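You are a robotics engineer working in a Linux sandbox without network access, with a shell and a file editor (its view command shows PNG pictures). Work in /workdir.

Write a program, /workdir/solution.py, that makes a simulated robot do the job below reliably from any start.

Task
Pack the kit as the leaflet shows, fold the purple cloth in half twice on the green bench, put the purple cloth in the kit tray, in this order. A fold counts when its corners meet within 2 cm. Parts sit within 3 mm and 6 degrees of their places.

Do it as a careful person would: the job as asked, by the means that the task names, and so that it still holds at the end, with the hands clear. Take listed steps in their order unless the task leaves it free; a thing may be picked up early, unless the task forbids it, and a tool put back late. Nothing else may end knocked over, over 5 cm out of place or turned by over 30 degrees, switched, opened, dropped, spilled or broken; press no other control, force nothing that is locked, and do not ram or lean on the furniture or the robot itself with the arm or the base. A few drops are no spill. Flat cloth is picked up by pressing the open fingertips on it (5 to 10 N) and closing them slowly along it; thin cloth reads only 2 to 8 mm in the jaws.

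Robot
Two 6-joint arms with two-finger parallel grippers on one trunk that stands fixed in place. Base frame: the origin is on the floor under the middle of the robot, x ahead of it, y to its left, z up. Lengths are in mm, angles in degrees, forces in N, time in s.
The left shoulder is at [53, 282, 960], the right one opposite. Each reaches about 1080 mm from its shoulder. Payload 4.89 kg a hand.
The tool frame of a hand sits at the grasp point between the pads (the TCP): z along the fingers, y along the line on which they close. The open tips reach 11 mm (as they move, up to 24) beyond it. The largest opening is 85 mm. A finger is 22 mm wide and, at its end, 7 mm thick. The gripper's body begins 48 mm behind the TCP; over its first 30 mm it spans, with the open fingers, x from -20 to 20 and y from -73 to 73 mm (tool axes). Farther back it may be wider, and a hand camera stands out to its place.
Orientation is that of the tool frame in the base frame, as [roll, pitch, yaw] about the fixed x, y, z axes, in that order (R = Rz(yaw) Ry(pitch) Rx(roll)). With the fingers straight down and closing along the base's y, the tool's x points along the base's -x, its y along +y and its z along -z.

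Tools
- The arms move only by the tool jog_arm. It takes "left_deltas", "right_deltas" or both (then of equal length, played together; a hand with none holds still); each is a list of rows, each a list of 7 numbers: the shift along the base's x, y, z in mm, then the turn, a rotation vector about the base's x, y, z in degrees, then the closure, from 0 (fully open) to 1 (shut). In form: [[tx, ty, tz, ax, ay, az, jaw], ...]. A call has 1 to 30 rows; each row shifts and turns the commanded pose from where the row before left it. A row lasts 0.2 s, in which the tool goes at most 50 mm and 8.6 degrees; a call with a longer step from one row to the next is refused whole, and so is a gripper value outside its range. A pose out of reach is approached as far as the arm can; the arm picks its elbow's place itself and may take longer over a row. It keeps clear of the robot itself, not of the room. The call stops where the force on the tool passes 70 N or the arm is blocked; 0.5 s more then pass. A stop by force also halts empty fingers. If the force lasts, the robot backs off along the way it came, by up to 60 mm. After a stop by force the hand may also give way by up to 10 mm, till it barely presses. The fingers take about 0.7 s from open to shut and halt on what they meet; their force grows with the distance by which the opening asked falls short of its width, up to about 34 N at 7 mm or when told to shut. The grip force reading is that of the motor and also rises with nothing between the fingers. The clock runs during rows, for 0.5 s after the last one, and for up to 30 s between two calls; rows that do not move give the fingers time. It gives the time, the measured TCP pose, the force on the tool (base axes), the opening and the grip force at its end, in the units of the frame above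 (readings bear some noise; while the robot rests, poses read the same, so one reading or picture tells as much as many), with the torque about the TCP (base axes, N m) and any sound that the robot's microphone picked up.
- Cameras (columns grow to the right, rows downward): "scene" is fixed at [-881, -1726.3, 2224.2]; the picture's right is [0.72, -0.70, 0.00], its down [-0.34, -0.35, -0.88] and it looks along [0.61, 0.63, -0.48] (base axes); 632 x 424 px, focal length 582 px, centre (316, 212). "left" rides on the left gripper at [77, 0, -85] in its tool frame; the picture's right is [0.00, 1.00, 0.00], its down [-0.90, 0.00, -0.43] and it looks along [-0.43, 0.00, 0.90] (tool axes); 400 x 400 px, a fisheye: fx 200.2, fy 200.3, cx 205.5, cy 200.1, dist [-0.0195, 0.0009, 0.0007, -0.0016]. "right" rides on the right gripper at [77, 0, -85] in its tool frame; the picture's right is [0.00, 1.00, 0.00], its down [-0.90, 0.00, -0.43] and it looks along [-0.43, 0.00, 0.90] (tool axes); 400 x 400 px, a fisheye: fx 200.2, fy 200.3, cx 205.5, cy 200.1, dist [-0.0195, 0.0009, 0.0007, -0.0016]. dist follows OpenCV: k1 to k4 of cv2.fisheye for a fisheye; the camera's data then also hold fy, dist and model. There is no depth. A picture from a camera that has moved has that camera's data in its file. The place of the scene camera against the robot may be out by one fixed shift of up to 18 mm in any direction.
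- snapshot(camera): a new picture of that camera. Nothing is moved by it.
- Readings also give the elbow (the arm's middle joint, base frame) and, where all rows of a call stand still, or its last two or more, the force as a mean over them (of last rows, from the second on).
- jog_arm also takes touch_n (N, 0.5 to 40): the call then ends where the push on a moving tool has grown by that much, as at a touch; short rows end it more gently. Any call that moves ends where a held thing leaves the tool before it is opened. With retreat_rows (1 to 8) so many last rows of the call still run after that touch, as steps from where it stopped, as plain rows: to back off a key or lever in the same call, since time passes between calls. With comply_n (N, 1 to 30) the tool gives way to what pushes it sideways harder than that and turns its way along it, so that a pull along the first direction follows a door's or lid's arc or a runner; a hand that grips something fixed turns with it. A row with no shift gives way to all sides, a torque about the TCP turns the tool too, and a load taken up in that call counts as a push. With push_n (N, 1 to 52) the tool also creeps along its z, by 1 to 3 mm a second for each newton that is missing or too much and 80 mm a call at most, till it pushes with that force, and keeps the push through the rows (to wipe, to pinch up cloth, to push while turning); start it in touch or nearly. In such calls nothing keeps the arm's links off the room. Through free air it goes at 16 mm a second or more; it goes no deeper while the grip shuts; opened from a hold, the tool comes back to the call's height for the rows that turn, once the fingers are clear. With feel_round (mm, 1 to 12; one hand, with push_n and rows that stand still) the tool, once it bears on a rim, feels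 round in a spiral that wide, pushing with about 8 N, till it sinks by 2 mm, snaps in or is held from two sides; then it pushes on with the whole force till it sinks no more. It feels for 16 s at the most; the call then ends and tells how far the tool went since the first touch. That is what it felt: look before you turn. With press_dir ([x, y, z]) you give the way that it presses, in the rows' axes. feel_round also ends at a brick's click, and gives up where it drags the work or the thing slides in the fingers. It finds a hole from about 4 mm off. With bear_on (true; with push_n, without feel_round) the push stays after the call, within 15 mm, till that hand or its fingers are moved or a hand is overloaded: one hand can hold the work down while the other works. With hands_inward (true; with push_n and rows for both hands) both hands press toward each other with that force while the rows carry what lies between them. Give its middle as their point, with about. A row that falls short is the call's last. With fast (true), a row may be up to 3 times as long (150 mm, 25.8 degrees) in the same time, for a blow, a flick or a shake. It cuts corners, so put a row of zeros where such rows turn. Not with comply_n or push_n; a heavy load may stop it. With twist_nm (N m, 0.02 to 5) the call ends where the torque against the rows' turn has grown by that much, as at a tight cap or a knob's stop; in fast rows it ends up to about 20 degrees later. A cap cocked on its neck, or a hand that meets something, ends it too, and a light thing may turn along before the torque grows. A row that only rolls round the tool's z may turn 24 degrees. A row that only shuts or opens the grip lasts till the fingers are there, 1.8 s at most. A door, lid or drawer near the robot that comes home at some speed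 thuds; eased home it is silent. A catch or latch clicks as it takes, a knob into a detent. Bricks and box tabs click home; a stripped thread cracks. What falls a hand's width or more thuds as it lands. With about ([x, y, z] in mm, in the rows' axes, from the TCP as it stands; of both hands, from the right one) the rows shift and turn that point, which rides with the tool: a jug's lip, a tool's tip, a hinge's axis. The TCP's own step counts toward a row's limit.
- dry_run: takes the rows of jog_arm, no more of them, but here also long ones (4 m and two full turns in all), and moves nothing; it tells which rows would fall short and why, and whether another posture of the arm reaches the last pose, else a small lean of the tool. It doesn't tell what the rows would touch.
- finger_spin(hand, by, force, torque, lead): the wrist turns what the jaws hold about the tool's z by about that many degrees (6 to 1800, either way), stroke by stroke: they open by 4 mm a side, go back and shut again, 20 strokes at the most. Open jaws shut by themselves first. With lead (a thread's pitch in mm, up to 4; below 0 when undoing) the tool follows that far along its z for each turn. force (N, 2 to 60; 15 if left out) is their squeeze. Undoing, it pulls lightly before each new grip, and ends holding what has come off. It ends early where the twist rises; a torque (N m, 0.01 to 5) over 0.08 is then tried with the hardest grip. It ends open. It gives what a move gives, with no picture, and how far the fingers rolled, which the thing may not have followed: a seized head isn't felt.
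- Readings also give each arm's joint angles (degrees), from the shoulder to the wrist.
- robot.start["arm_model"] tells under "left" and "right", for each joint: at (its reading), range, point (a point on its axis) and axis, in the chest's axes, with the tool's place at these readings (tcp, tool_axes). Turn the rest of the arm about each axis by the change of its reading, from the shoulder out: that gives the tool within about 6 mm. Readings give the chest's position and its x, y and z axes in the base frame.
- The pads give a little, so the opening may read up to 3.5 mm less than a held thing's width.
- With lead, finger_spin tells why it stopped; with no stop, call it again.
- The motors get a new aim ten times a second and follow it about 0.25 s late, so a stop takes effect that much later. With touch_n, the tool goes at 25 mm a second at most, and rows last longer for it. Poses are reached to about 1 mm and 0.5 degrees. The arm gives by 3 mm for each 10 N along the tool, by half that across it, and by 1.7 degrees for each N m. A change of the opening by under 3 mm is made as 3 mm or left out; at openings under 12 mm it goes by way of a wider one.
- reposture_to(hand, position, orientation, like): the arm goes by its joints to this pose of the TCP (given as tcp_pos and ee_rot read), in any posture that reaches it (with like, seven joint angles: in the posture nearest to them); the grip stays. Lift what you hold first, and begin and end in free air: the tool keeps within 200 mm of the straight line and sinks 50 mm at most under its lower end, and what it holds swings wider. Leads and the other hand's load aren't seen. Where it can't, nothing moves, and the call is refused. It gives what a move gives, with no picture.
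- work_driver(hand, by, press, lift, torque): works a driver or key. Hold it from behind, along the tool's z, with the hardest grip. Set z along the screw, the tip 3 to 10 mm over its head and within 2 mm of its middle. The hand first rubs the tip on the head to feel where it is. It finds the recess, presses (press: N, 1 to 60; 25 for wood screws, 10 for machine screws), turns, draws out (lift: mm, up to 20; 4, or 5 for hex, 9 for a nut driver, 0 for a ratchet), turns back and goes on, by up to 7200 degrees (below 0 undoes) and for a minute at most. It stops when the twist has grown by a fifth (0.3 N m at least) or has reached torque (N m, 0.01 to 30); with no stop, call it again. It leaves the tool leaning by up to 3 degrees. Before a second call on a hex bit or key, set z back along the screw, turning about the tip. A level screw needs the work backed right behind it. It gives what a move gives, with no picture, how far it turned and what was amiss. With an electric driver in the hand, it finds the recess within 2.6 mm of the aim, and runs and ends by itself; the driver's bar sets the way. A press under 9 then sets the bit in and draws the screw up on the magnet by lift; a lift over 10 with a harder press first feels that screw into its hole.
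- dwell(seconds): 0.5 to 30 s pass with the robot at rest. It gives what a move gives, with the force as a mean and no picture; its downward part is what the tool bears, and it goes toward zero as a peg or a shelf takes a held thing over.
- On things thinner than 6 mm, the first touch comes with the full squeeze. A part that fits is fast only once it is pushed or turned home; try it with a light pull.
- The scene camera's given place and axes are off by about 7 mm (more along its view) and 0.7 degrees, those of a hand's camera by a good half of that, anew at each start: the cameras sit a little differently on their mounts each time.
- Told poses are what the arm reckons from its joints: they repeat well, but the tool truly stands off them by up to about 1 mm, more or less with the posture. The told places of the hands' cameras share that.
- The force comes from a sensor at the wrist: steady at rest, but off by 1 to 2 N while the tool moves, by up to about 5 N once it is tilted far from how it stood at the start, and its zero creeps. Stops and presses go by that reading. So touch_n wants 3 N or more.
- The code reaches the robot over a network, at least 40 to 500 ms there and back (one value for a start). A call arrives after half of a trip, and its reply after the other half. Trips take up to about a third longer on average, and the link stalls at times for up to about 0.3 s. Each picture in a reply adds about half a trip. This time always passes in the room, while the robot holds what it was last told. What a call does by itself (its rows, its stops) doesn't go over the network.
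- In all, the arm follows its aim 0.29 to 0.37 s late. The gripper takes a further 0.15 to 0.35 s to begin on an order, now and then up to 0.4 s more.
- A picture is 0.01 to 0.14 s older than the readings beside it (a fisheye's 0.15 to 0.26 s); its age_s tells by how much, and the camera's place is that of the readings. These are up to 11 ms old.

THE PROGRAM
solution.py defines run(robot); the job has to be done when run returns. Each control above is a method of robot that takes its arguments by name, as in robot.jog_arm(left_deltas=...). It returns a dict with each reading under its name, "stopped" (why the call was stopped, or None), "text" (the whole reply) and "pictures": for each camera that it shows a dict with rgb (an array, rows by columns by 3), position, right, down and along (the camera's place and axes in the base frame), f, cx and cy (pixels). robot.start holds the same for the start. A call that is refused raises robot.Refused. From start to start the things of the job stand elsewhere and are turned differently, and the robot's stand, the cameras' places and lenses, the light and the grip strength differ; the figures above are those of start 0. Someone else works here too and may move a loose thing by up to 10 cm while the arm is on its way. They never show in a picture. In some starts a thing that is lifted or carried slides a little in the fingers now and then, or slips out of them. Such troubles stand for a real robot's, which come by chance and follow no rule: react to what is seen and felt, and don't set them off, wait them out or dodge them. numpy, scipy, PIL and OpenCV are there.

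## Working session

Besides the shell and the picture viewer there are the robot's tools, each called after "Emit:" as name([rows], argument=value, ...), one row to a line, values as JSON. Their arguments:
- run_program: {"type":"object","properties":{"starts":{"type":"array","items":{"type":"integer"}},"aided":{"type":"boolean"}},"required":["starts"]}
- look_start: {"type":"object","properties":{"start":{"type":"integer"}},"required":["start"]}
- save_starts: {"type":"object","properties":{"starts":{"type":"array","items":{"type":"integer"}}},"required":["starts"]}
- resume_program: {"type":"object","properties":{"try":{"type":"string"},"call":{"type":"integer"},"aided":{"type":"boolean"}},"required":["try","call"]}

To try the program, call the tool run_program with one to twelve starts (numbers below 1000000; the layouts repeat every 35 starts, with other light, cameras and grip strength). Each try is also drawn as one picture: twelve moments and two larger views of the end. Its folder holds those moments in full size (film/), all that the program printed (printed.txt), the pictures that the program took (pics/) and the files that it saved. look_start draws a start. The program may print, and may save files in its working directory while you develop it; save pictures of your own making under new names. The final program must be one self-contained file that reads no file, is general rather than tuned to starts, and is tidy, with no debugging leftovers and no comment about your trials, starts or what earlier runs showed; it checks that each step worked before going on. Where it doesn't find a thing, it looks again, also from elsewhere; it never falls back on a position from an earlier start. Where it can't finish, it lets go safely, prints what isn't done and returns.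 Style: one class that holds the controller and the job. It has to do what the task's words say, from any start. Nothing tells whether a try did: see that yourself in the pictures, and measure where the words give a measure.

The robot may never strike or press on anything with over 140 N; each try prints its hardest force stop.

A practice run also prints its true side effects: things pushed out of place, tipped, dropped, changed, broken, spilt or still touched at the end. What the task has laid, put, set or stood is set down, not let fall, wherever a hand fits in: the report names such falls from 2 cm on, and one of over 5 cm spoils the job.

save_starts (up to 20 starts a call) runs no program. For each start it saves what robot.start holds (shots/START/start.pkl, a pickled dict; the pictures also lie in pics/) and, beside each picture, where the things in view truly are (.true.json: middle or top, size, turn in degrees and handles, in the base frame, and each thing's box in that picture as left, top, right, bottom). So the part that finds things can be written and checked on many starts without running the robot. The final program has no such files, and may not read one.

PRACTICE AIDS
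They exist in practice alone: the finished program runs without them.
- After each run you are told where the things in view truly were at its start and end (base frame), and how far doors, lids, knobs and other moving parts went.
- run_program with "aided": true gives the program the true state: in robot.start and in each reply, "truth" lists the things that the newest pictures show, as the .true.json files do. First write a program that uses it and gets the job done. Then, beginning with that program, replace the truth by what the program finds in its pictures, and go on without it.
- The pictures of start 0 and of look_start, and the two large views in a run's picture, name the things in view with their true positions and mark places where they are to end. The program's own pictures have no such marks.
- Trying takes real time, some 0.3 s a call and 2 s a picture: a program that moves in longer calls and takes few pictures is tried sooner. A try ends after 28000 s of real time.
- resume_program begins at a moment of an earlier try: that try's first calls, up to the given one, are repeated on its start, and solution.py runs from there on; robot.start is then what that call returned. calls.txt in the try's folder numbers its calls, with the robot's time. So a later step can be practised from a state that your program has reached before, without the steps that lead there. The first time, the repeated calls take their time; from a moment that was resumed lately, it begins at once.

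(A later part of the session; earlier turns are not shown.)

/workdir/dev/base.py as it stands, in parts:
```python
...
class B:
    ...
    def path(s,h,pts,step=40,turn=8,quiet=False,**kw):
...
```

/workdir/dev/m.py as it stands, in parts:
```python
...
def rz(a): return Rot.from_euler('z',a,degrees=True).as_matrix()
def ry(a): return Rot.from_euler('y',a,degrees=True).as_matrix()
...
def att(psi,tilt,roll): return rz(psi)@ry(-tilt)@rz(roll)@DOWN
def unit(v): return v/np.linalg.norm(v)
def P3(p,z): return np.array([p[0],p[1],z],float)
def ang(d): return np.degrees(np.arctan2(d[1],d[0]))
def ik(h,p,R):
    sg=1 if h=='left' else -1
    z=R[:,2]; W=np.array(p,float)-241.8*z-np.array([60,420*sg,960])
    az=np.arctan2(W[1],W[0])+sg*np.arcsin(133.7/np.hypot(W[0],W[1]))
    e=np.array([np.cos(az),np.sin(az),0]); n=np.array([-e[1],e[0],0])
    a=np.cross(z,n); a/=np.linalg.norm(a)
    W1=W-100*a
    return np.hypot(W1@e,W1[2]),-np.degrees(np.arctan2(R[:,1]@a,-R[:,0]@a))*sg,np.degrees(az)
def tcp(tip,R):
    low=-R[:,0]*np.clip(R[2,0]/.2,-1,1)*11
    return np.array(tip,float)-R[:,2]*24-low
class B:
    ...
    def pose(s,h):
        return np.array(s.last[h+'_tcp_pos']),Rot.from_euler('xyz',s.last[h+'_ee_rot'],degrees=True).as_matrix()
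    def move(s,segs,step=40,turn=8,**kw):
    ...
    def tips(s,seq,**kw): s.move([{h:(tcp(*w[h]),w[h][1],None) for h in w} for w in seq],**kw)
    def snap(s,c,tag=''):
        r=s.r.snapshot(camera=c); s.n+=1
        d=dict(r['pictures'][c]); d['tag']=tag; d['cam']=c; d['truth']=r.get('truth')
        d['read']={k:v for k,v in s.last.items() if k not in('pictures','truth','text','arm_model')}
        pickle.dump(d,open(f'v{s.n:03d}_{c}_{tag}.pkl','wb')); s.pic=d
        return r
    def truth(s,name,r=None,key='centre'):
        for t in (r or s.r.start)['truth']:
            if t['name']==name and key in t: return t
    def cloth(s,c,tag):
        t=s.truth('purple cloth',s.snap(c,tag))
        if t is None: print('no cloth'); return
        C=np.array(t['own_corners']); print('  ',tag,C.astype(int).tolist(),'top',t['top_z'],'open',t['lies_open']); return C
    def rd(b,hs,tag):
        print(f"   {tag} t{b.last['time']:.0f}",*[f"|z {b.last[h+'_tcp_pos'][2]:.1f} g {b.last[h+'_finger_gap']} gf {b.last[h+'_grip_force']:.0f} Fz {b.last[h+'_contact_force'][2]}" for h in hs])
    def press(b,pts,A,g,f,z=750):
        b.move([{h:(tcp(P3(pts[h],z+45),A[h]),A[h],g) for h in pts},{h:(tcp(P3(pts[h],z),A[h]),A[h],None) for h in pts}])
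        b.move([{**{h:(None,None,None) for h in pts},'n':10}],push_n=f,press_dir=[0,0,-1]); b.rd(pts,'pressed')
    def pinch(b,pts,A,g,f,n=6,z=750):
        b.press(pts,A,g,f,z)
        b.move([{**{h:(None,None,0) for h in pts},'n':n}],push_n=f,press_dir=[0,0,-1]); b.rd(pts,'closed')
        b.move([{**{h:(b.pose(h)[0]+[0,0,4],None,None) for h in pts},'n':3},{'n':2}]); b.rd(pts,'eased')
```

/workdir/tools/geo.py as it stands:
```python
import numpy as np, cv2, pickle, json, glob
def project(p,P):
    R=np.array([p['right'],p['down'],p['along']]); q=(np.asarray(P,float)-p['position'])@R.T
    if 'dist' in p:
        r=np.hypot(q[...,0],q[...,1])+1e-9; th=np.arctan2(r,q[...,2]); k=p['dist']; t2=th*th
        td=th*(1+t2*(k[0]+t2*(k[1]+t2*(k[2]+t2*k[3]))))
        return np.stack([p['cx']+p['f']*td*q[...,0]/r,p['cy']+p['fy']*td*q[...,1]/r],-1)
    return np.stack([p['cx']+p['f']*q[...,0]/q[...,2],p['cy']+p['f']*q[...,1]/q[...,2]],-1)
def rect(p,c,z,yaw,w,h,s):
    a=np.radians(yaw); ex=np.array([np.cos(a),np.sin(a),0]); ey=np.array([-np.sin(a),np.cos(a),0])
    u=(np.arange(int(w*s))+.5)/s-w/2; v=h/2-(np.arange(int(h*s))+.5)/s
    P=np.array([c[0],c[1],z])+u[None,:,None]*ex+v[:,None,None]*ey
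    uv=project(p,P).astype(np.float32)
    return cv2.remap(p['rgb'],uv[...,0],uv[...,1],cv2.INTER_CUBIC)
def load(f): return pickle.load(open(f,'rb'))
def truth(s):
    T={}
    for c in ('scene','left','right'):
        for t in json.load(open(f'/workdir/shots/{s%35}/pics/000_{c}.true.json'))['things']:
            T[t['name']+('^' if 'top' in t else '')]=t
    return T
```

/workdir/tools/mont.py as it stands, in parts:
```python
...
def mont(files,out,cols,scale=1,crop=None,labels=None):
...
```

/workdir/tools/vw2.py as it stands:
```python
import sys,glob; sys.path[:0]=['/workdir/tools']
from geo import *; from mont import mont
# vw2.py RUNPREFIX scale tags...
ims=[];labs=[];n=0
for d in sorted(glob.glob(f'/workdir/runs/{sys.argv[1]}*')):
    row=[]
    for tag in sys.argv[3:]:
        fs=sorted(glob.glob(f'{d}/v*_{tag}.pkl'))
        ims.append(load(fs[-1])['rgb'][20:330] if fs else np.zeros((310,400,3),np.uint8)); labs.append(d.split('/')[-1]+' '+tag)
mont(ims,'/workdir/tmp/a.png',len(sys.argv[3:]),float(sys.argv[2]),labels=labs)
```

View /workdir/tmp/a.png

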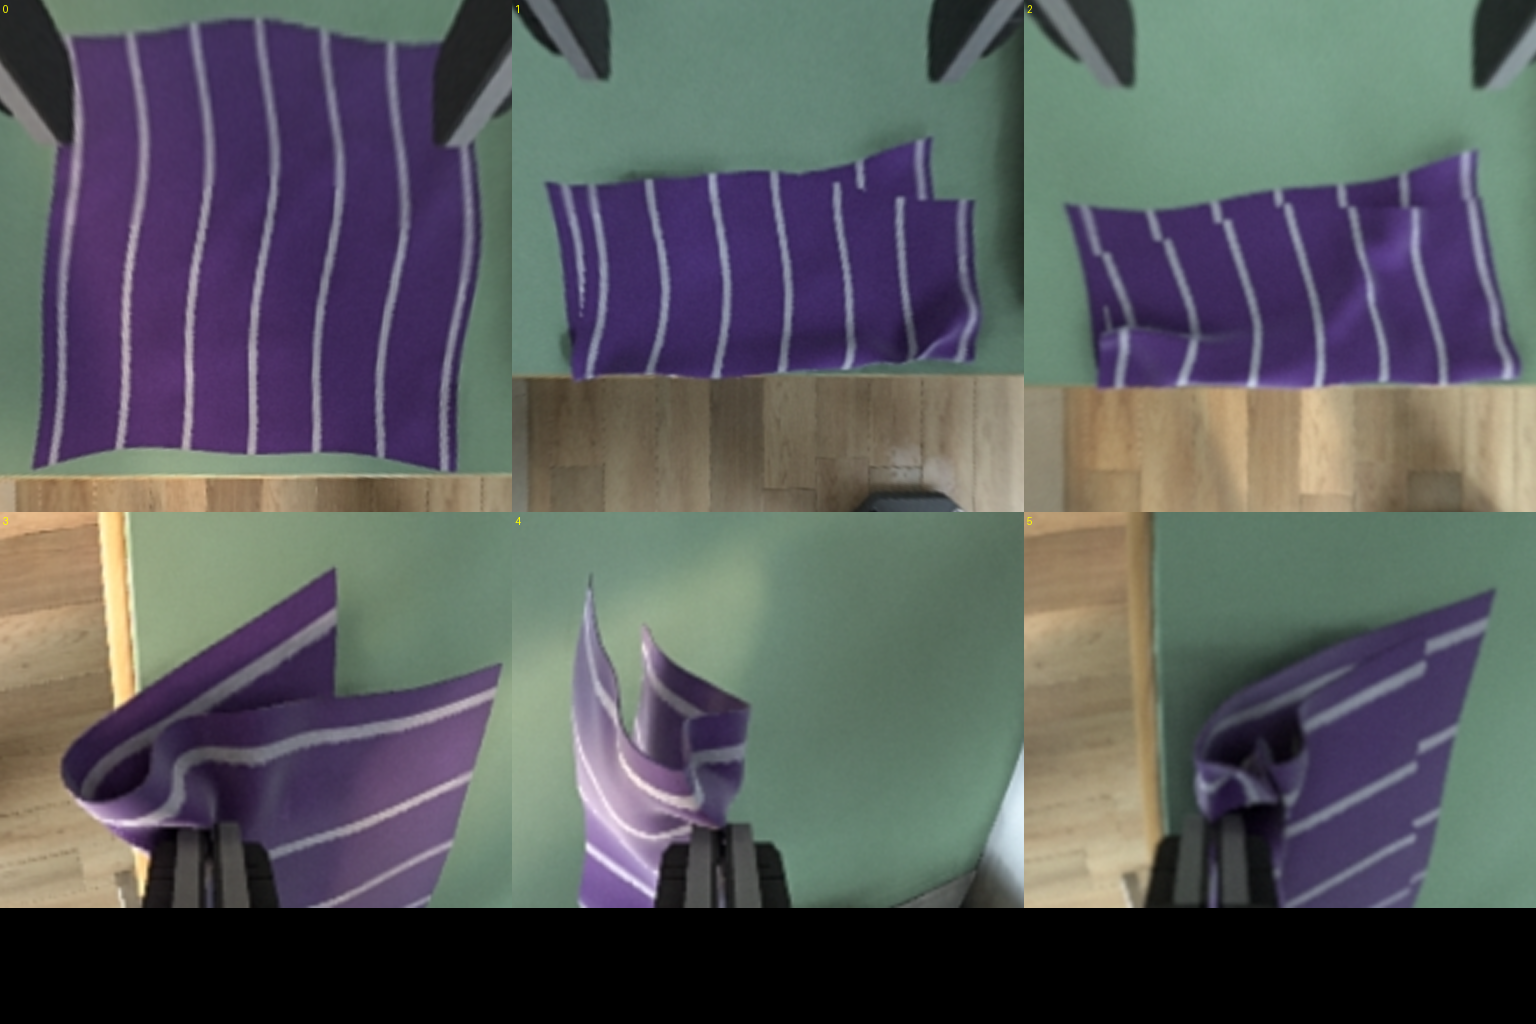

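```bash
cd /workdir; head -8 runs/015_start15/calls.txt; cat > dev/c10.py <<'E'
def run(robot):
    b=B(robot); h='left'
    C0=b.cloth(h,'s')[:,:2]
    for k,(g,a,s,sg) in zip((0,1,2,3),((40,16,16,1),(30,11,14,1),(24,8,14,-1),(18,5,14,-1))):
        c=C0[k]; e=unit(C0[3-k]-c); f=unit(C0[k^1]-c); A=att(ang(e)+90 if sg<0 else ang(e)-90,0,0); A=att(-90,0,0)
        p=c+e*a+f*s; print(k,g,a,s,p.round())
        b.pinch({h:p},{h:A},g,8,z=747)
        b.tips([{h:(P3(p+e*15+f*10,790),A)}],step=15); b.rd([h],'up'); C=b.cloth(h,f'up{k}'); print('      rel',(C[k]-P3(p+e*15+f*10,790)).round())
        b.tips([{h:(P3(p,746),A)}],step=15); b.move([{h:(None,None,g),'n':3},{h:(tcp(P3(p,800),A),None,None)}]); C0=b.cloth(h,f'dn{k}')[:,:2]
E
cat dev/m.py dev/c10.py > solution.py
```

```text
1 3.2 s jog_arm
2 6.1 s jog_arm
3 9.0 s jog_arm
4 11.1 s jog_arm
5 11.2 s snapshot
6 16.8 s jog_arm
7 18.7 s jog_arm
8 21.5 s jog_arm
```

Emit:
resume_program(try="015_start15", call=5, aided=true)

```text
start 15: the program ran to its end; ended at 90 s after 37 calls; force stops 0; side effects: none; picture: runs/016_start15/film.png
truly, at the start (base frame, mm): kit tray middle [786.0, 93.0, 769.0], turned -96.0 degrees; short black spool middle [821.0, -85.0, 766.0], turned -88.0 degrees; short red spool middle [838.0, -143.0, 766.0], turned -128.0 degrees; short teal spool middle [864.0, -218.0, 766.0], turned -126.0 degrees; short purple spool middle [752.0, -92.0, 766.0], turned 22.0 degrees; short white spool middle [763.0, -200.0, 766.0], turned -75.0 degrees; yellow bead tube middle [888.0, -75.0, 768.0], turned -151.0 degrees; pink bead tube middle [704.0, -178.0, 768.0], turned 28.0 degrees; blue bead tube middle [669.0, -292.0, 768.0], turned 60.0 degrees; orange bead tube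 middle [683.0, -82.0, 768.0], turned 161.0 degrees; green bead tube middle [795.0, -254.0, 768.0], turned 145.0 degrees; purple cloth middle [808.0, 392.0, 741.0], its own corners [[674.0, 534.0, 741.0], [666.0, 274.0, 741.0], [929.0, 259.0, 741.0], [938.0, 517.0, 741.0]], 100% lying open; green bench top [875.0, 310.0, 740.0], turned -90.0 degrees; kit tray top [727.0, 99.0, 745.0], turned -96.0 degrees; class kit leaflet middle [1053.0, -50.0, 873.0], turned -90.0 degrees
truly, at the end (base frame, mm): kit tray middle [786.0, 93.0, 769.0], turned -96.0 degrees; short black spool middle [821.0, -85.0, 766.0], turned -88.0 degrees; short red spool middle [838.0, -143.0, 766.0], turned -128.0 degrees; short teal spool middle [864.0, -218.0, 766.0], turned -126.0 degrees; short purple spool middle [752.0, -92.0, 766.0], turned 22.0 degrees; short white spool middle [763.0, -200.0, 766.0], turned -75.0 degrees; yellow bead tube middle [888.0, -75.0, 768.0], turned -151.0 degrees; pink bead tube middle [704.0, -178.0, 768.0], turned 28.0 degrees; blue bead tube middle [669.0, -292.0, 768.0], turned 60.0 degrees; orange bead tube middle [683.0, -82.0, 768.0], turned 161.0 degrees; green bead tube middle [795.0, -254.0, 768.0], turned 145.0 degrees; purple cloth middle [726.0, 390.0, 741.0], its own corners [[594.0, 523.0, 737.0], [593.0, 271.0, 741.0], [850.0, 262.0, 741.0], [850.0, 520.0, 741.0]], 100% lying open; green bench top [875.0, 310.0, 740.0], turned -90.0 degrees; kit tray top [727.0, 99.0, 745.0], turned -96.0 degrees; class kit leaflet middle [1053.0, -50.0, 873.0], turned -90.0 degrees
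   s [[606, 529, 741], [604, 269, 741], [868, 260, 741], [871, 518, 741]] top 744.0 open 1.0
0 40 16 16 [622. 512.]
   pressed t18 |z 763.1 g 39.9 gf 0 Fz 7.5
   closed t22 |z 765.3 g 2.1 gf 30 Fz 7.1
   eased t24 |z 766.4 g 2.1 gf 31 Fz 0.6
   up t25 |z 813.5 g 2.1 gf 31 Fz 1.0
   up0 [[636, 521, 788], [596, 275, 740], [861, 275, 741], [848, 534, 741]] top 800.0 open 0.96
      rel [-1. 19. -2.]
   dn0 [[602, 530, 741], [596, 273, 741], [861, 275, 741], [849, 534, 741]] top 751.0 open 1.0
1 30 11 14 [607. 287.]
   pressed t36 |z 764.7 g 29.0 gf 0 Fz 8.3
   closed t44 |z 765.3 g 2.1 gf 4 Fz 8.1
   eased t45 |z 766.0 g 2.1 gf 4 Fz 1.7
   up t47 |z 813.7 g 2.1 gf 4 Fz 0.9
   up1 [[585, 518, 730], [617, 286, 783], [841, 262, 741], [840, 521, 741]] top 801.0 open 0.96
      rel [ -6. -11.  -7.]
   dn1 [[589, 521, 729], [590, 274, 731], [843, 262, 741], [841, 521, 741]] top 747.0 open 1.0
2 24 8 14 [835. 276.]
   pressed t57 |z 765.3 g 24.1 gf 1 Fz 7.5
   closed t64 |z 765.4 g 0.0 gf 1 Fz 9.1
   eased t66 |z 765.6 g 0.0 gf 0 Fz 1.5
   up t68 |z 814.2 g 0.0 gf 0 Fz 0.5
   up2 [[589, 516, 730], [593, 265, 739], [849, 263, 741], [841, 521, 741]] top 747.0 open 1.0
      rel [ 29. -24. -49.]
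   dn2 [[589, 516, 730], [593, 265, 739], [849, 263, 741], [841, 521, 741]] top 747.0 open 1.0
3 18 5 14 [836. 507.]
   pressed t78 |z 765.6 g 17.1 gf 1 Fz 8.3
   closed t81 |z 765.4 g 0.0 gf 25 Fz 8.8
   eased t83 |z 765.6 g 0.0 gf 26 Fz 1.8
   up t85 |z 813.7 g 0.0 gf 25 Fz 0.6
   up3 [[594, 523, 737], [593, 271, 741], [850, 262, 741], [850, 520, 741]] top 747.0 open 1.0
      rel [ 28.  23. -49.]
   dn3 [[594, 523, 737], [593, 271, 741], [850, 262, 741], [850, 520, 741]] top 747.0 open 1.0
```

```bash
cd /workdir; python - <<'E'
s=open('dev/m.py').read()
s=s.replace("b.move([{**{h:(None,None,0) for h in pts},'n':n}],push_n","b.move([{**{h:(None,None,10) for h in pts},'n':n-1},{h:(None,None,0) for h in pts}],push_n")
s=s.replace("def press(b,pts,A,g,f,z=750)","def press(b,pts,A,g,f,z=745)").replace("def pinch(b,pts,A,g,f,n=6,z=750)","def pinch(b,pts,A,g,f,n=5,z=745)")
open('dev/m.py','w').write(s)
E
cat > dev/f1.py <<'E'
def lean(pts,psi,pitch=0):
    for t in range(10,50,2):
        R=ry(-pitch)@att(psi,t,-180)
        if all(ik('right',tcp(p,R),R)[0]<805 for p in pts): break
    return t
def fold1(b,g=40,a=17,s=18):
    C=np.array(b.truth('purple cloth')['own_corners'])[:,:2]; tr=b.truth('kit tray'); E=b.truth('green bench',key='top')['top'][0]-283
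    K=np.array(tr['centre'][:2])+np.array([[145,112],[145,-112],[-145,112],[-145,-112]])@rz(tr['yaw'])[:2,:2].T
    NL,NR,FR,FL=C; d=unit(NL-NR); psi=ang(d)
    pts={'left':NL+a*unit(FL-NL)-s*d,'right':NR+a*unit(FR-NR)+s*d}; W=np.linalg.norm(pts['left']-pts['right'])
    y={'right':K[:,1].max()+25+s}; y['left']=y['right']+W
    t=max(lean([P3(pts['right'],740)],psi),lean([[E+160,y['right'],840],[E+40,y['right'],990]],90,20)); print('   lean',t,'y',y)
    A={'left':att(psi-180,8,0),'right':att(psi,t,-180)}; A2={'left':att(-90,8,0),'right':att(90,t,-180)}
    b.move([{'right':([620,-150,1000],att(0,0,-60),None),'left':([700,480,920],att(-45,0,0),None)},{'right':([620,50,960],att(60,t,-160),None)},{h:(tcp(P3(pts[h],880),A[h]),A[h],None) for h in H}])
    b.pinch(pts,A,g,8)
    b.tips([{h:(P3(pts[h],790),A[h]) for h in H}],step=15); b.rd(H,'lift')
    def w(x,z,l): return {h:([E+x,y[h],z],ry(-l)@A2[h]) for h in H}
    b.tips([w(20,900,0),w(20,990,10)],step=20); b.rd(H,'up'); b.cloth('left','hang')
    b.tips([w(10,975,10),w(55,950,15),w(160,845,20)],step=15); C=b.cloth('left','apex')[:,:2]; b.snap('right','apexr')
    end={'left':C[3]+[30,-s],'right':C[2]+[30,s]}; m=(end['left']+end['right'])/2; d=unit(end['left']-end['right']); end={'left':m+d*W/2,'right':m-d*W/2}
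    b.tips([{h:(P3(end[h]+[x,0],z),ry(-l)@A2[h]) for h in H} for x,z,l in ((60,820,15),(20,780,5),(0,749,0))],step=15); b.cloth('left','laid')
    b.move([{**{h:(None,None,36) for h in H},'n':4}])
    b.move([{h:(b.pose(h)[0]+[-5,0,50],None,None) for h in H}],step=15)
    b.move([{'left':([E+110,(y['left']+y['right'])/2,890],att(0,0,0),85),'right':([600,-50,950],att(60,20,-180),None)}])
    return b.cloth('left','f1')
E
cat > dev/c11.py <<'E'
def fold2(b,C,g=44):
    h='left'; C=C[:,:2]; d=unit(C[0]+C[3]-C[1]-C[2]); n=np.array([d[1],-d[0]]); A=att(ang(n),0,0)
    p=C.mean(0)+n*50
    b.pinch({h:p},{h:A},g,9,z=747)
    p=p+n*25
    b.tips([{h:(P3(p,885),A)}],step=15); b.rd([h],'up'); b.cloth(h,'hang2')
    b.tips([{h:(P3(p+d*x,z),A)} for x,z in ((-10,885),(-20,848),(40,826),(110,770),(125,750))],step=15)
    b.move([{h:(None,None,30),'n':3}]); q=b.pose(h)[0]
    b.move([{h:(q+P3(d*15,10),None,None)},{h:(q+P3(d*20,50),None,None)}],step=15)
    b.move([{h:(P3(p+d*70+n*50,880),None,85)}]); return b.cloth(h,'f2')
def run(robot):
    b=B(robot)
    C=fold1(b); C=fold2(b,C)
E
cat dev/m.py dev/f1.py dev/c11.py > solution.py
```

```text
(no output)
```

Emit:
run_program(starts=[15,12,24], aided=true)

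```text
start 15: the program ran to its end; ended at 62 s after 28 calls; force stops 0; side effects: none; picture: runs/017_start15/film.png
truly, at the start (base frame, mm): kit tray middle [786.0, 93.0, 769.0], turned -96.0 degrees; short black spool middle [821.0, -85.0, 766.0], turned -88.0 degrees; short red spool middle [838.0, -143.0, 766.0], turned -128.0 degrees; short teal spool middle [864.0, -218.0, 766.0], turned -126.0 degrees; short purple spool middle [752.0, -92.0, 766.0], turned 22.0 degrees; short white spool middle [763.0, -200.0, 766.0], turned -75.0 degrees; yellow bead tube middle [888.0, -75.0, 768.0], turned -151.0 degrees; pink bead tube middle [704.0, -178.0, 768.0], turned 28.0 degrees; blue bead tube middle [669.0, -292.0, 768.0], turned 60.0 degrees; orange bead tube middle [683.0, -82.0, 768.0], turned 161.0 degrees; green bead tube middle [795.0, -254.0, 768.0], turned 145.0 degrees; purple cloth middle [808.0, 392.0, 741.0], its own corners [[674.0, 534.0, 741.0], [666.0, 274.0, 741.0], [929.0, 259.0, 741.0], [938.0, 517.0, 741.0]], 100% lying open; green bench top [875.0, 310.0, 740.0], turned -90.0 degrees; kit tray top [727.0, 99.0, 745.0], turned -96.0 degrees; class kit leaflet middle [1053.0, -50.0, 873.0], turned -90.0 degrees
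truly, at the end (base frame, mm): kit tray middle [786.0, 93.0, 769.0], turned -96.0 degrees; short black spool middle [821.0, -85.0, 766.0], turned -88.0 degrees; short red spool middle [838.0, -143.0, 766.0], turned -128.0 degrees; short teal spool middle [864.0, -218.0, 766.0], turned -126.0 degrees; short purple spool middle [752.0, -92.0, 766.0], turned 22.0 degrees; short white spool middle [763.0, -200.0, 766.0], turned -75.0 degrees; yellow bead tube middle [888.0, -75.0, 768.0], turned -151.0 degrees; pink bead tube middle [704.0, -178.0, 768.0], turned 28.0 degrees; orange bead tube middle [683.0, -82.0, 768.0], turned 161.0 degrees; green bead tube middle [795.0, -254.0, 768.0], turned 145.0 degrees; purple cloth middle [707.0, 432.0, 751.0], its own corners [[649.0, 398.0, 751.0], [675.0, 376.0, 755.0], [740.0, 312.0, 741.0], [699.0, 473.0, 741.0]], 29% lying open; green bench top [875.0, 310.0, 740.0], turned -90.0 degrees; kit tray top [727.0, 99.0, 745.0], turned -96.0 degrees
   lean 12 y {'right': np.float64(291.91286271437684), 'left': np.float64(515.9113113084712)}
   pressed t10 |z 764.4 g 40.9 gf 1 Fz 7.4 |z 763.5 g 40.9 gf 1 Fz 7.4
   closed t14 |z 766.1 g 2.1 gf 19 Fz 7.0 |z 765.6 g 2.1 gf 22 Fz 8.5
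   eased t16 |z 766.5 g 2.1 gf 19 Fz 1.1 |z 766.2 g 2.1 gf 22 Fz 3.5
   lift t18 |z 814.7 g 2.1 gf 18 Fz 0.7 |z 813.4 g 2.1 gf 22 Fz -0.5
   up t21 |z 1013.8 g 2.1 gf 18 Fz 0.4 |z 1015.7 g 2.1 gf 23 Fz -0.8
   hang [[611, 534, 988], [607, 283, 978], [587, 250, 791], [601, 501, 759]] top 1003.0 open 0.12
   apex [[752, 534, 843], [748, 283, 831], [642, 242, 741], [603, 497, 741]] top 857.0 open 0.6
   laid [[632, 498, 747], [661, 251, 742], [624, 238, 741], [617, 495, 741]] top 761.0 open 0.51
   f1 [[612, 489, 741], [660, 251, 742], [624, 237, 741], [617, 496, 741]] top 762.0 open 0.52
   pressed t43 |z 763.4 g 44.8 gf 1 Fz 8.1
   closed t46 |z 765.8 g 9.1 gf 31 Fz 9.5
   eased t48 |z 766.1 g 9.1 gf 31 Fz 1.3
   up t51 |z 908.9 g 9.1 gf 31 Fz 0.4
   hang2 [[656, 414, 783], [671, 360, 765], [699, 285, 742], [715, 461, 741]] top 898.0 open 0.21
   f2 [[649, 398, 751], [675, 376, 755], [740, 312, 741], [699, 473, 741]] top 781.0 open 0.29

start 12: the program ran to its end; ended at 63 s after 28 calls; force stops 0; side effects: none; picture: runs/017_start12/film.png
truly, at the start (base frame, mm): kit tray middle [835.0, 112.0, 769.0], turned -92.0 degrees; short black spool middle [750.0, -233.0, 766.0], turned 18.0 degrees; short red spool middle [928.0, -169.0, 766.0], turned -122.0 degrees; short teal spool middle [708.0, -45.0, 766.0], turned 86.0 degrees; short purple spool middle [872.0, -255.0, 766.0], turned -27.0 degrees; short white spool middle [798.0, -87.0, 766.0], turned -110.0 degrees; yellow bead tube middle [697.0, -111.0, 768.0], turned -39.0 degrees; pink bead tube middle [820.0, -145.0, 768.0], turned -135.0 degrees; blue bead tube middle [691.0, -239.0, 768.0], turned 149.0 degrees; orange bead tube middle [956.0, -106.0, 768.0], turned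 -80.0 degrees; green bead tube middle [748.0, -137.0, 768.0], turned 0.0 degrees; purple cloth middle [848.0, 364.0, 741.0], its own corners [[701.0, 492.0, 741.0], [717.0, 233.0, 741.0], [981.0, 244.0, 741.0], [965.0, 502.0, 741.0]], 100% lying open; green bench top [925.0, 310.0, 740.0], turned -90.0 degrees; kit tray top [776.0, 114.0, 745.0], turned -92.0 degrees
truly, at the end (base frame, mm): kit tray middle [835.0, 112.0, 769.0], turned -92.0 degrees; short black spool middle [750.0, -233.0, 766.0], turned 18.0 degrees; short red spool middle [928.0, -169.0, 766.0], turned -122.0 degrees; short teal spool middle [708.0, -45.0, 766.0], turned 86.0 degrees; short purple spool middle [872.0, -255.0, 766.0], turned -27.0 degrees; short white spool middle [798.0, -87.0, 766.0], turned -110.0 degrees; yellow bead tube middle [697.0, -111.0, 768.0], turned -39.0 degrees; pink bead tube middle [820.0, -145.0, 768.0], turned -135.0 degrees; blue bead tube middle [691.0, -239.0, 768.0], turned 149.0 degrees; orange bead tube middle [956.0, -106.0, 768.0], turned -80.0 degrees; green bead tube middle [748.0, -137.0, 768.0], turned 0.0 degrees; purple cloth middle [749.0, 450.0, 751.0], its own corners [[686.0, 417.0, 741.0], [698.0, 396.0, 750.0], [764.0, 332.0, 741.0], [747.0, 474.0, 740.0]], 32% lying open; green bench top [925.0, 310.0, 740.0], turned -90.0 degrees; kit tray top [776.0, 114.0, 745.0], turned -92.0 degrees
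   lean 28 y {'right': np.float64(303.820413548449), 'left': np.float64(527.2498747939142)}
   pressed t10 |z 764.4 g 40.0 gf 1 Fz 8.3 |z 764.6 g 40.0 gf 0 Fz 7.7
   closed t18 |z 766.3 g 2.0 gf 11 Fz 7.8 |z 766.2 g 2.0 gf 10 Fz 8.1
   eased t20 |z 766.4 g 2.0 gf 11 Fz 0.1 |z 766.3 g 2.0 gf 11 Fz 4.2
   lift t22 |z 814.5 g 2.0 gf 11 Fz -0.5 |z 814.7 g 2.0 gf 10 Fz 0.3
   up t25 |z 1014.4 g 2.0 gf 11 Fz -0.3 |z 1016.0 g 2.0 gf 10 Fz 0.8
   hang [[660, 547, 988], [654, 301, 978], [654, 261, 787], [673, 516, 759]] top 1002.0 open 0.13
   apex [[801, 547, 842], [795, 301, 831], [688, 254, 741], [648, 510, 741]] top 856.0 open 0.63
   laid [[677, 512, 748], [706, 270, 741], [672, 250, 741], [660, 508, 741]] top 762.0 open 0.52
   f1 [[657, 504, 742], [705, 264, 742], [673, 250, 741], [661, 509, 741]] top 758.0 open 0.53
   pressed t47 |z 763.5 g 44.4 gf 1 Fz 9.1
   closed t49 |z 765.8 g 8.8 gf 41 Fz 8.1
   eased t51 |z 765.9 g 8.8 gf 40 Fz 2.2
   up t54 |z 907.8 g 8.4 gf 39 Fz -1.0
   hang2 [[699, 417, 778], [710, 370, 771], [743, 313, 742], [742, 469, 741]] top 896.0 open 0.2
   f2 [[686, 417, 741], [698, 396, 750], [764, 332, 741], [747, 474, 740]] top 773.0 open 0.32

start 24: the program ran to its end; ended at 66 s after 28 calls; force stops 0; side effects: none; picture: runs/017_start24/film.png
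truly, at the start (base frame, mm): kit tray middle [782.0, 113.0, 769.0], turned -91.0 degrees; short black spool middle [760.0, -217.0, 766.0], turned 50.0 degrees; short red spool middle [899.0, -223.0, 766.0], turned -30.0 degrees; short teal spool middle [866.0, -53.0, 766.0], turned -95.0 degrees; short purple spool middle [820.0, -243.0, 766.0], turned 166.0 degrees; short white spool middle [658.0, -46.0, 766.0], turned -44.0 degrees; yellow bead tube middle [775.0, -115.0, 768.0], turned -23.0 degrees; pink bead tube middle [676.0, -141.0, 768.0], turned 113.0 degrees; blue bead tube middle [845.0, -139.0, 768.0], turned 167.0 degrees; orange bead tube middle [690.0, -222.0, 768.0], turned -56.0 degrees; green bead tube middle [681.0, -292.0, 768.0], turned 74.0 degrees; purple cloth middle [793.0, 403.0, 741.0], its own corners [[615.0, 482.0, 741.0], [708.0, 239.0, 741.0], [955.0, 329.0, 741.0], [864.0, 570.0, 741.0]], 100% lying open; green bench top [875.0, 310.0, 740.0], turned -90.0 degrees; kit tray top [723.0, 114.0, 745.0], turned -91.0 degrees
truly, at the end (base frame, mm): kit tray middle [782.0, 113.0, 769.0], turned -91.0 degrees; short black spool middle [760.0, -217.0, 766.0], turned 50.0 degrees; short red spool middle [899.0, -223.0, 766.0], turned -30.0 degrees; short teal spool middle [866.0, -53.0, 766.0], turned -95.0 degrees; short purple spool middle [820.0, -243.0, 766.0], turned 166.0 degrees; short white spool middle [658.0, -46.0, 766.0], turned -44.0 degrees; yellow bead tube middle [775.0, -115.0, 768.0], turned -23.0 degrees; pink bead tube middle [676.0, -141.0, 768.0], turned 113.0 degrees; blue bead tube middle [845.0, -139.0, 768.0], turned 167.0 degrees; orange bead tube middle [690.0, -222.0, 768.0], turned -56.0 degrees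; purple cloth middle [704.0, 441.0, 753.0], its own corners [[655.0, 407.0, 743.0], [658.0, 390.0, 751.0], [728.0, 327.0, 741.0], [682.0, 472.0, 741.0]], 33% lying open; green bench top [875.0, 310.0, 740.0], turned -90.0 degrees; kit tray top [723.0, 114.0, 745.0], turned -91.0 degrees
   lean 22 y {'right': np.float64(302.9325853186525), 'left': np.float64(526.9559745187612)}
   pressed t10 |z 764.4 g 40.7 gf 1 Fz 8.1 |z 764.9 g 41.0 gf 1 Fz 7.8
   closed t22 |z 766.2 g 1.9 gf 14 Fz 8.6 |z 767.1 g 1.9 gf 12 Fz 6.7
   eased t24 |z 766.5 g 1.9 gf 15 Fz 0.1 |z 767.4 g 1.9 gf 13 Fz 3.0
   lift t25 |z 814.7 g 1.9 gf 15 Fz -0.8 |z 814.1 g 1.9 gf 12 Fz -1.4
   up t28 |z 1014.4 g 1.9 gf 15 Fz -0.4 |z 1015.9 g 1.9 gf 12 Fz -0.5
   hang [[610, 546, 988], [600, 299, 979], [595, 260, 790], [605, 514, 760]] top 1003.0 open 0.13
   apex [[751, 546, 842], [743, 299, 832], [640, 255, 741], [604, 511, 741]] top 856.0 open 0.61
   laid [[633, 512, 748], [656, 269, 741], [623, 251, 741], [616, 507, 741]] top 762.0 open 0.51
   f1 [[614, 504, 743], [651, 257, 742], [624, 251, 741], [616, 508, 741]] top 758.0 open 0.51
   pressed t48 |z 763.4 g 44.1 gf 1 Fz 8.8
   closed t52 |z 765.7 g 9.1 gf 24 Fz 9.6
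   eased t54 |z 766.1 g 8.7 gf 24 Fz 0.9
   up t56 |z 908.6 g 8.7 gf 24 Fz -0.2
   hang2 [[653, 392, 776], [664, 357, 770], [727, 298, 742], [682, 473, 741]] top 898.0 open 0.22
   f2 [[655, 407, 743], [658, 390, 751], [728, 327, 741], [682, 472, 741]] top 774.0 open 0.33
```

```bash
cd /workdir; python tools/vw2.py 017 .7 apex apexr laid f1 f2
```

```text
(no output)
```

View /workdir/tmp/a.png

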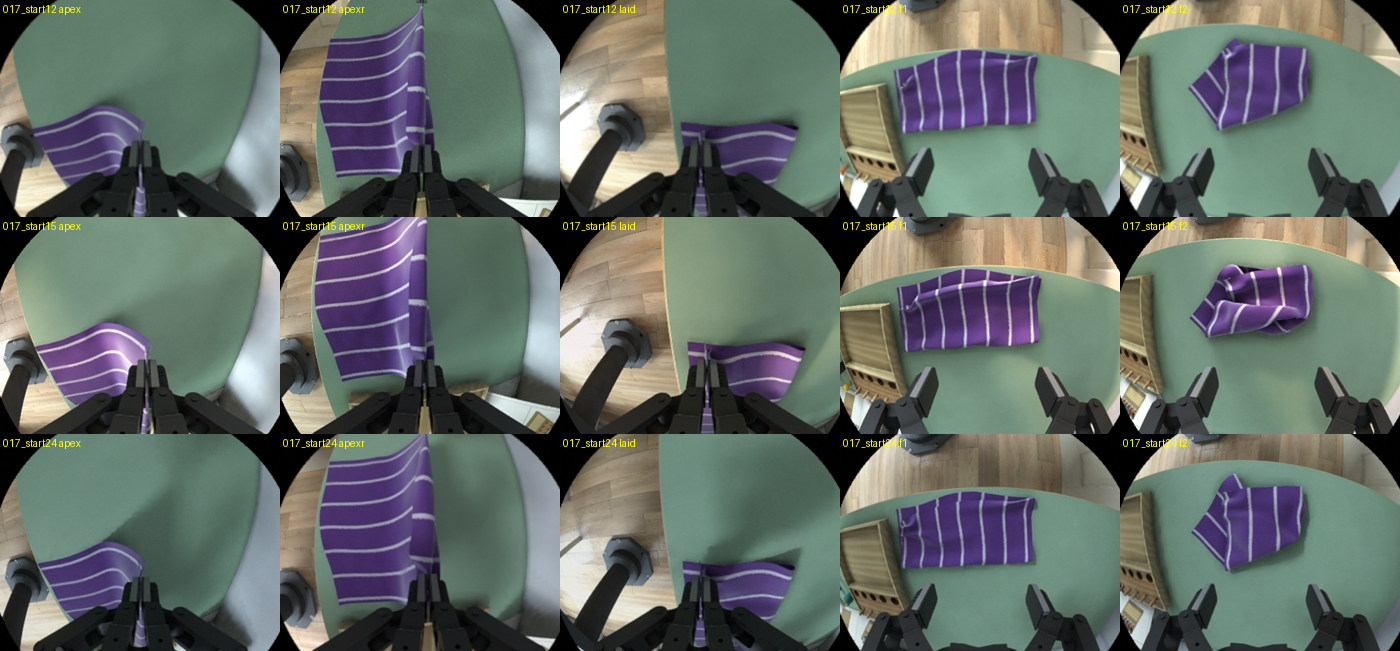

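```bash
cd /workdir; python - <<'E'
import sys,glob; sys.path[:0]=['tools']
from geo import *; from mont import mont
from PIL import Image
print([ (f.split('/')[-1],Image.open(f).size) for f in sorted(glob.glob('runs/017_start15/film/*'))][:12])
g=lambda r,t: load(glob.glob(f'runs/{r}/v*_{t}.pkl')[-1])
ims=[]
for r,c in (('017_start15',[680,370]),('017_start24',[680,380]),('017_start12',[720,380])):
    p=g(r,'f1'); ims.append(rect(p,c,743,-90,300,200,1.8))
for r,t in (('017_start15','apexr'),('017_start12','apexr'),('017_start15','hang')):
    ims.append(cv2.resize(g(r,t)['rgb'][130:290,80:320],(540,360),interpolation=cv2.INTER_CUBIC))
mont(ims,'tmp/a.png',3)
E
```

```text
[('00_0s.png', (640, 400)), ('01_5s.png', (640, 400)), ('02_14s.png', (640, 400)), ('03_21s.png', (640, 400)), ('04_29s.png', (640, 400)), ('05_38s.png', (640, 400)), ('06_38s.png', (640, 400)), ('07_43s.png', (640, 400)), ('08_48s.png', (640, 400)), ('09_56s.png', (640, 400)), ('10_62s.png', (640, 400)), ('11_62s.png', (640, 400))]
```

View /workdir/tmp/a.png

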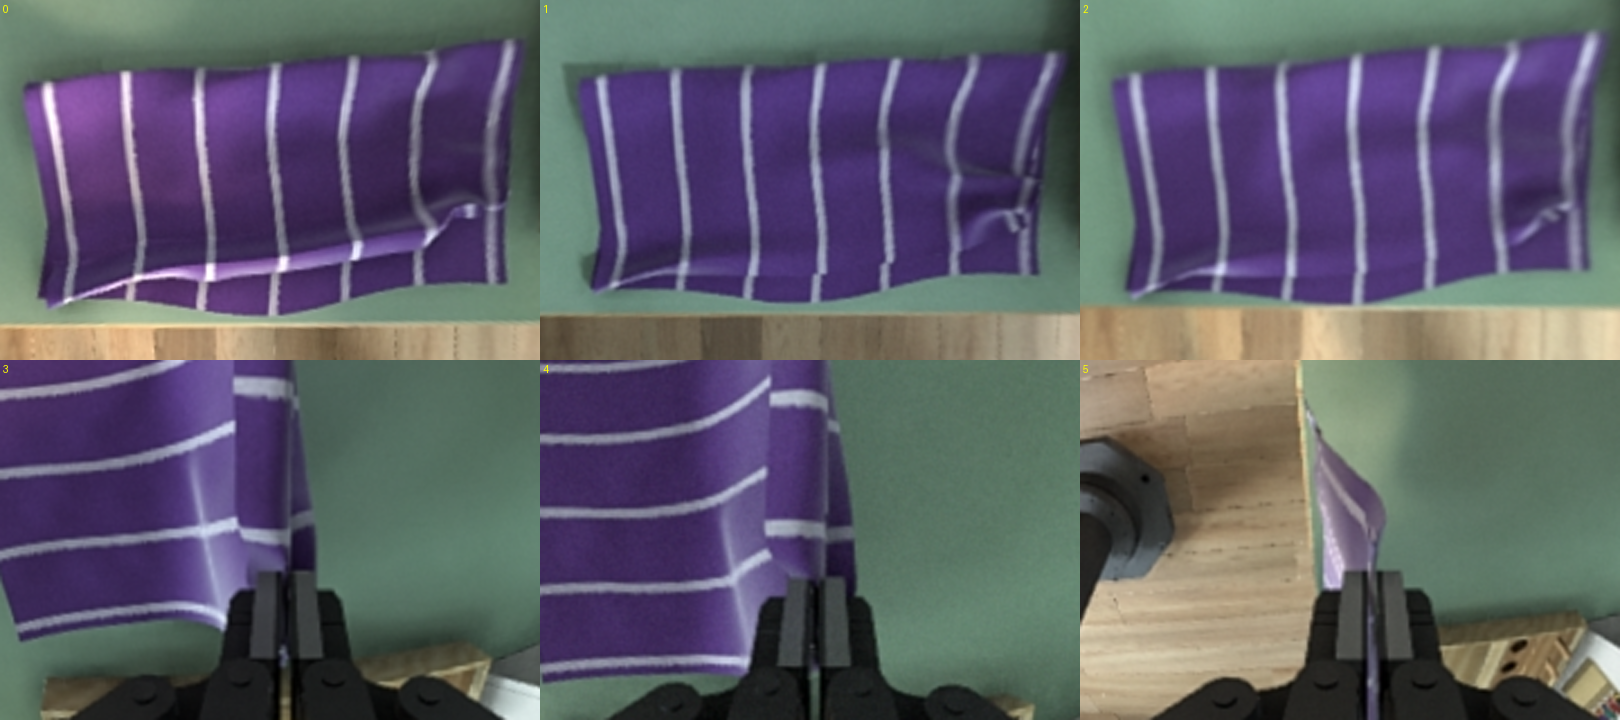

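```bash
cd /workdir; cat > dev/f1.py <<'E'
def lean(pts,psi,pitch=0):
    for t in range(4,50,2):
        R=ry(-pitch)@att(psi,t,-180)
        if all(ik('right',tcp(p,R),R)[0]<805 for p in pts): break
    return t
def fold1(b,g=40,a=21,s=21,psi0=57,zend=749):
    C=np.array(b.truth('purple cloth')['own_corners'])[:,:2]; tr=b.truth('kit tray'); E=b.truth('green bench',key='top')['top'][0]-283
    K=np.array(tr['centre'][:2])+np.array([[145,112],[145,-112],[-145,112],[-145,-112]])@rz(tr['yaw'])[:2,:2].T
    NL,NR,FR,FL=C; d=unit(NL-NR); yaw=ang(d)-90
    pts={'left':NL+a*unit(FL-NL)-s*d,'right':NR+a*unit(FR-NR)+s*d}; W=np.linalg.norm(pts['left']-pts['right'])
    y={'right':K[:,1].max()+25+s}; y['left']=y['right']+W
    pr=max(yaw+45,psi0)
    t=max(10,lean([P3(pts['right'],740),[E+50,y['right'],740]],pr)); t2=max(t,lean([[E+160,y['right'],840],[E+40,y['right'],990]],psi0)); print('   lean',t,t2,'yaw',round(yaw),'y',round(y['right']))
    A={'left':att(yaw-45,10,0),'right':att(pr,t,-180)}
    b.move([{'right':([620,-150,1000],att(0,0,-60),None),'left':([700,480,920],att(-45,0,0),None)},{'right':([620,50,960],att(60,t,-160),None)},{h:(tcp(P3(pts[h],880),A[h]),A[h],None) for h in H}])
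    b.pinch(pts,A,g,8)
    b.tips([{h:(P3(pts[h],790),A[h]) for h in H}],step=15); b.rd(H,'lift')
    def R(h,k): return att(-45,10+k*15,0) if h=='left' else att(psi0,t+(t2-t)*k,-180)
    def w(x,z,k): return {h:([E+x,y[h],z],R(h,k)) for h in H}
    b.tips([w(30,900,.5),w(30,1000,1)],step=20); b.rd(H,'up'); b.cloth('left','hang')
    b.tips([w(20,985,1),w(65,960,1),w(165,850,1)],step=15); C=b.cloth('left','apex')[:,:2]; b.snap('right','apexr')
    end={'left':C[3]+[a+4,-s],'right':C[2]+[a+4,s]}; m=(end['left']+end['right'])/2; d=unit(end['left']-end['right']); end={'left':m+d*W/2,'right':m-d*W/2}
    b.tips([{h:(P3(end[h]+[x,0],z),R(h,k)) for h in H} for x,z,k in ((60,825,.7),(20,785,.3),(0,zend,0))],step=15); b.cloth('left','laid')
    b.move([{**{h:(None,None,40) for h in H},'n':4}])
    b.move([{h:(b.pose(h)[0]+[0,0,50],None,None) for h in H}],step=15)
    b.move([{'left':([E+110,(y['left']+y['right'])/2,890],att(0,0,0),85),'right':([600,-50,950],att(60,20,-180),None)}])
    return b.cloth('left','f1')
E
cat > dev/c11.py <<'E'
def fold2(b,C,g=44):
    h='left'; C=C[:,:2]; d=unit(C[0]+C[3]-C[1]-C[2]); n=np.array([d[1],-d[0]]); A=att(ang(n),0,0)
    p=C.mean(0)+n*50
    b.pinch({h:p},{h:A},g,9,z=747)
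    p=p+n*25
    b.tips([{h:(P3(p,885),A)}],step=15); b.rd([h],'up'); b.cloth(h,'hang2')
    b.tips([{h:(P3(p+d*x,z),A)} for x,z in ((-10,885),(-20,848),(40,826),(110,770),(125,750))],step=15)
    b.move([{h:(None,None,30),'n':3}]); q=b.pose(h)[0]
    b.move([{h:(q+P3(d*15,10),None,None)},{h:(q+P3(d*20,50),None,None)}],step=15)
    b.move([{h:(P3(p+d*70+n*50,880),None,85)}]); return b.cloth(h,'f2')
def run(robot):
    b=B(robot)
    kw={786:dict(),835:dict(a=26,s=26),782:dict(a=19,s=19,g=34)}[int(b.truth('kit tray')['centre'][0])]
    C=fold1(b,**kw); C=fold2(b,C)
E
cat dev/m.py dev/f1.py dev/c11.py > solution.py
cat > tools/vw3.py <<'E'
import sys,glob; sys.path[:0]=['/workdir/tools']
from geo import *; from mont import mont
# rectified views around the true cloth: vw3.py RUNPREFIX scale tags...
ims=[];labs=[]
ds=sorted(glob.glob(f'/workdir/runs/{sys.argv[1]}*'))
for tag in sys.argv[3:]:
    for d in ds:
        fs=sorted(glob.glob(f'{d}/v*_{tag}.pkl'))
        if not fs: ims.append(np.zeros((10,10,3),np.uint8)); labs.append('-'); continue
        p=load(fs[-1]); t=[t for t in p['truth'] if t['name']=='purple cloth'][0]; s=float(sys.argv[2]); c=t['centre']
        im=np.ascontiguousarray(rect(p,c,744,-90,300,200,s))
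        for k,q in enumerate(t['own_corners']):
            cv2.circle(im,(int((150-(q[1]-c[1]))*s),int((100-(q[0]-c[0]))*s)),3,[(255,0,0),(255,255,0),(0,255,0),(0,255,255)][k],-1)
        ims.append(im); labs.append(d.split('/')[-1]+' '+tag)
mont(ims,'/workdir/tmp/a.png',min(len(ds),4) if len(ds)>1 else min(4,len(ims)),1,labels=labs)
E
```

```text
(no output)
```

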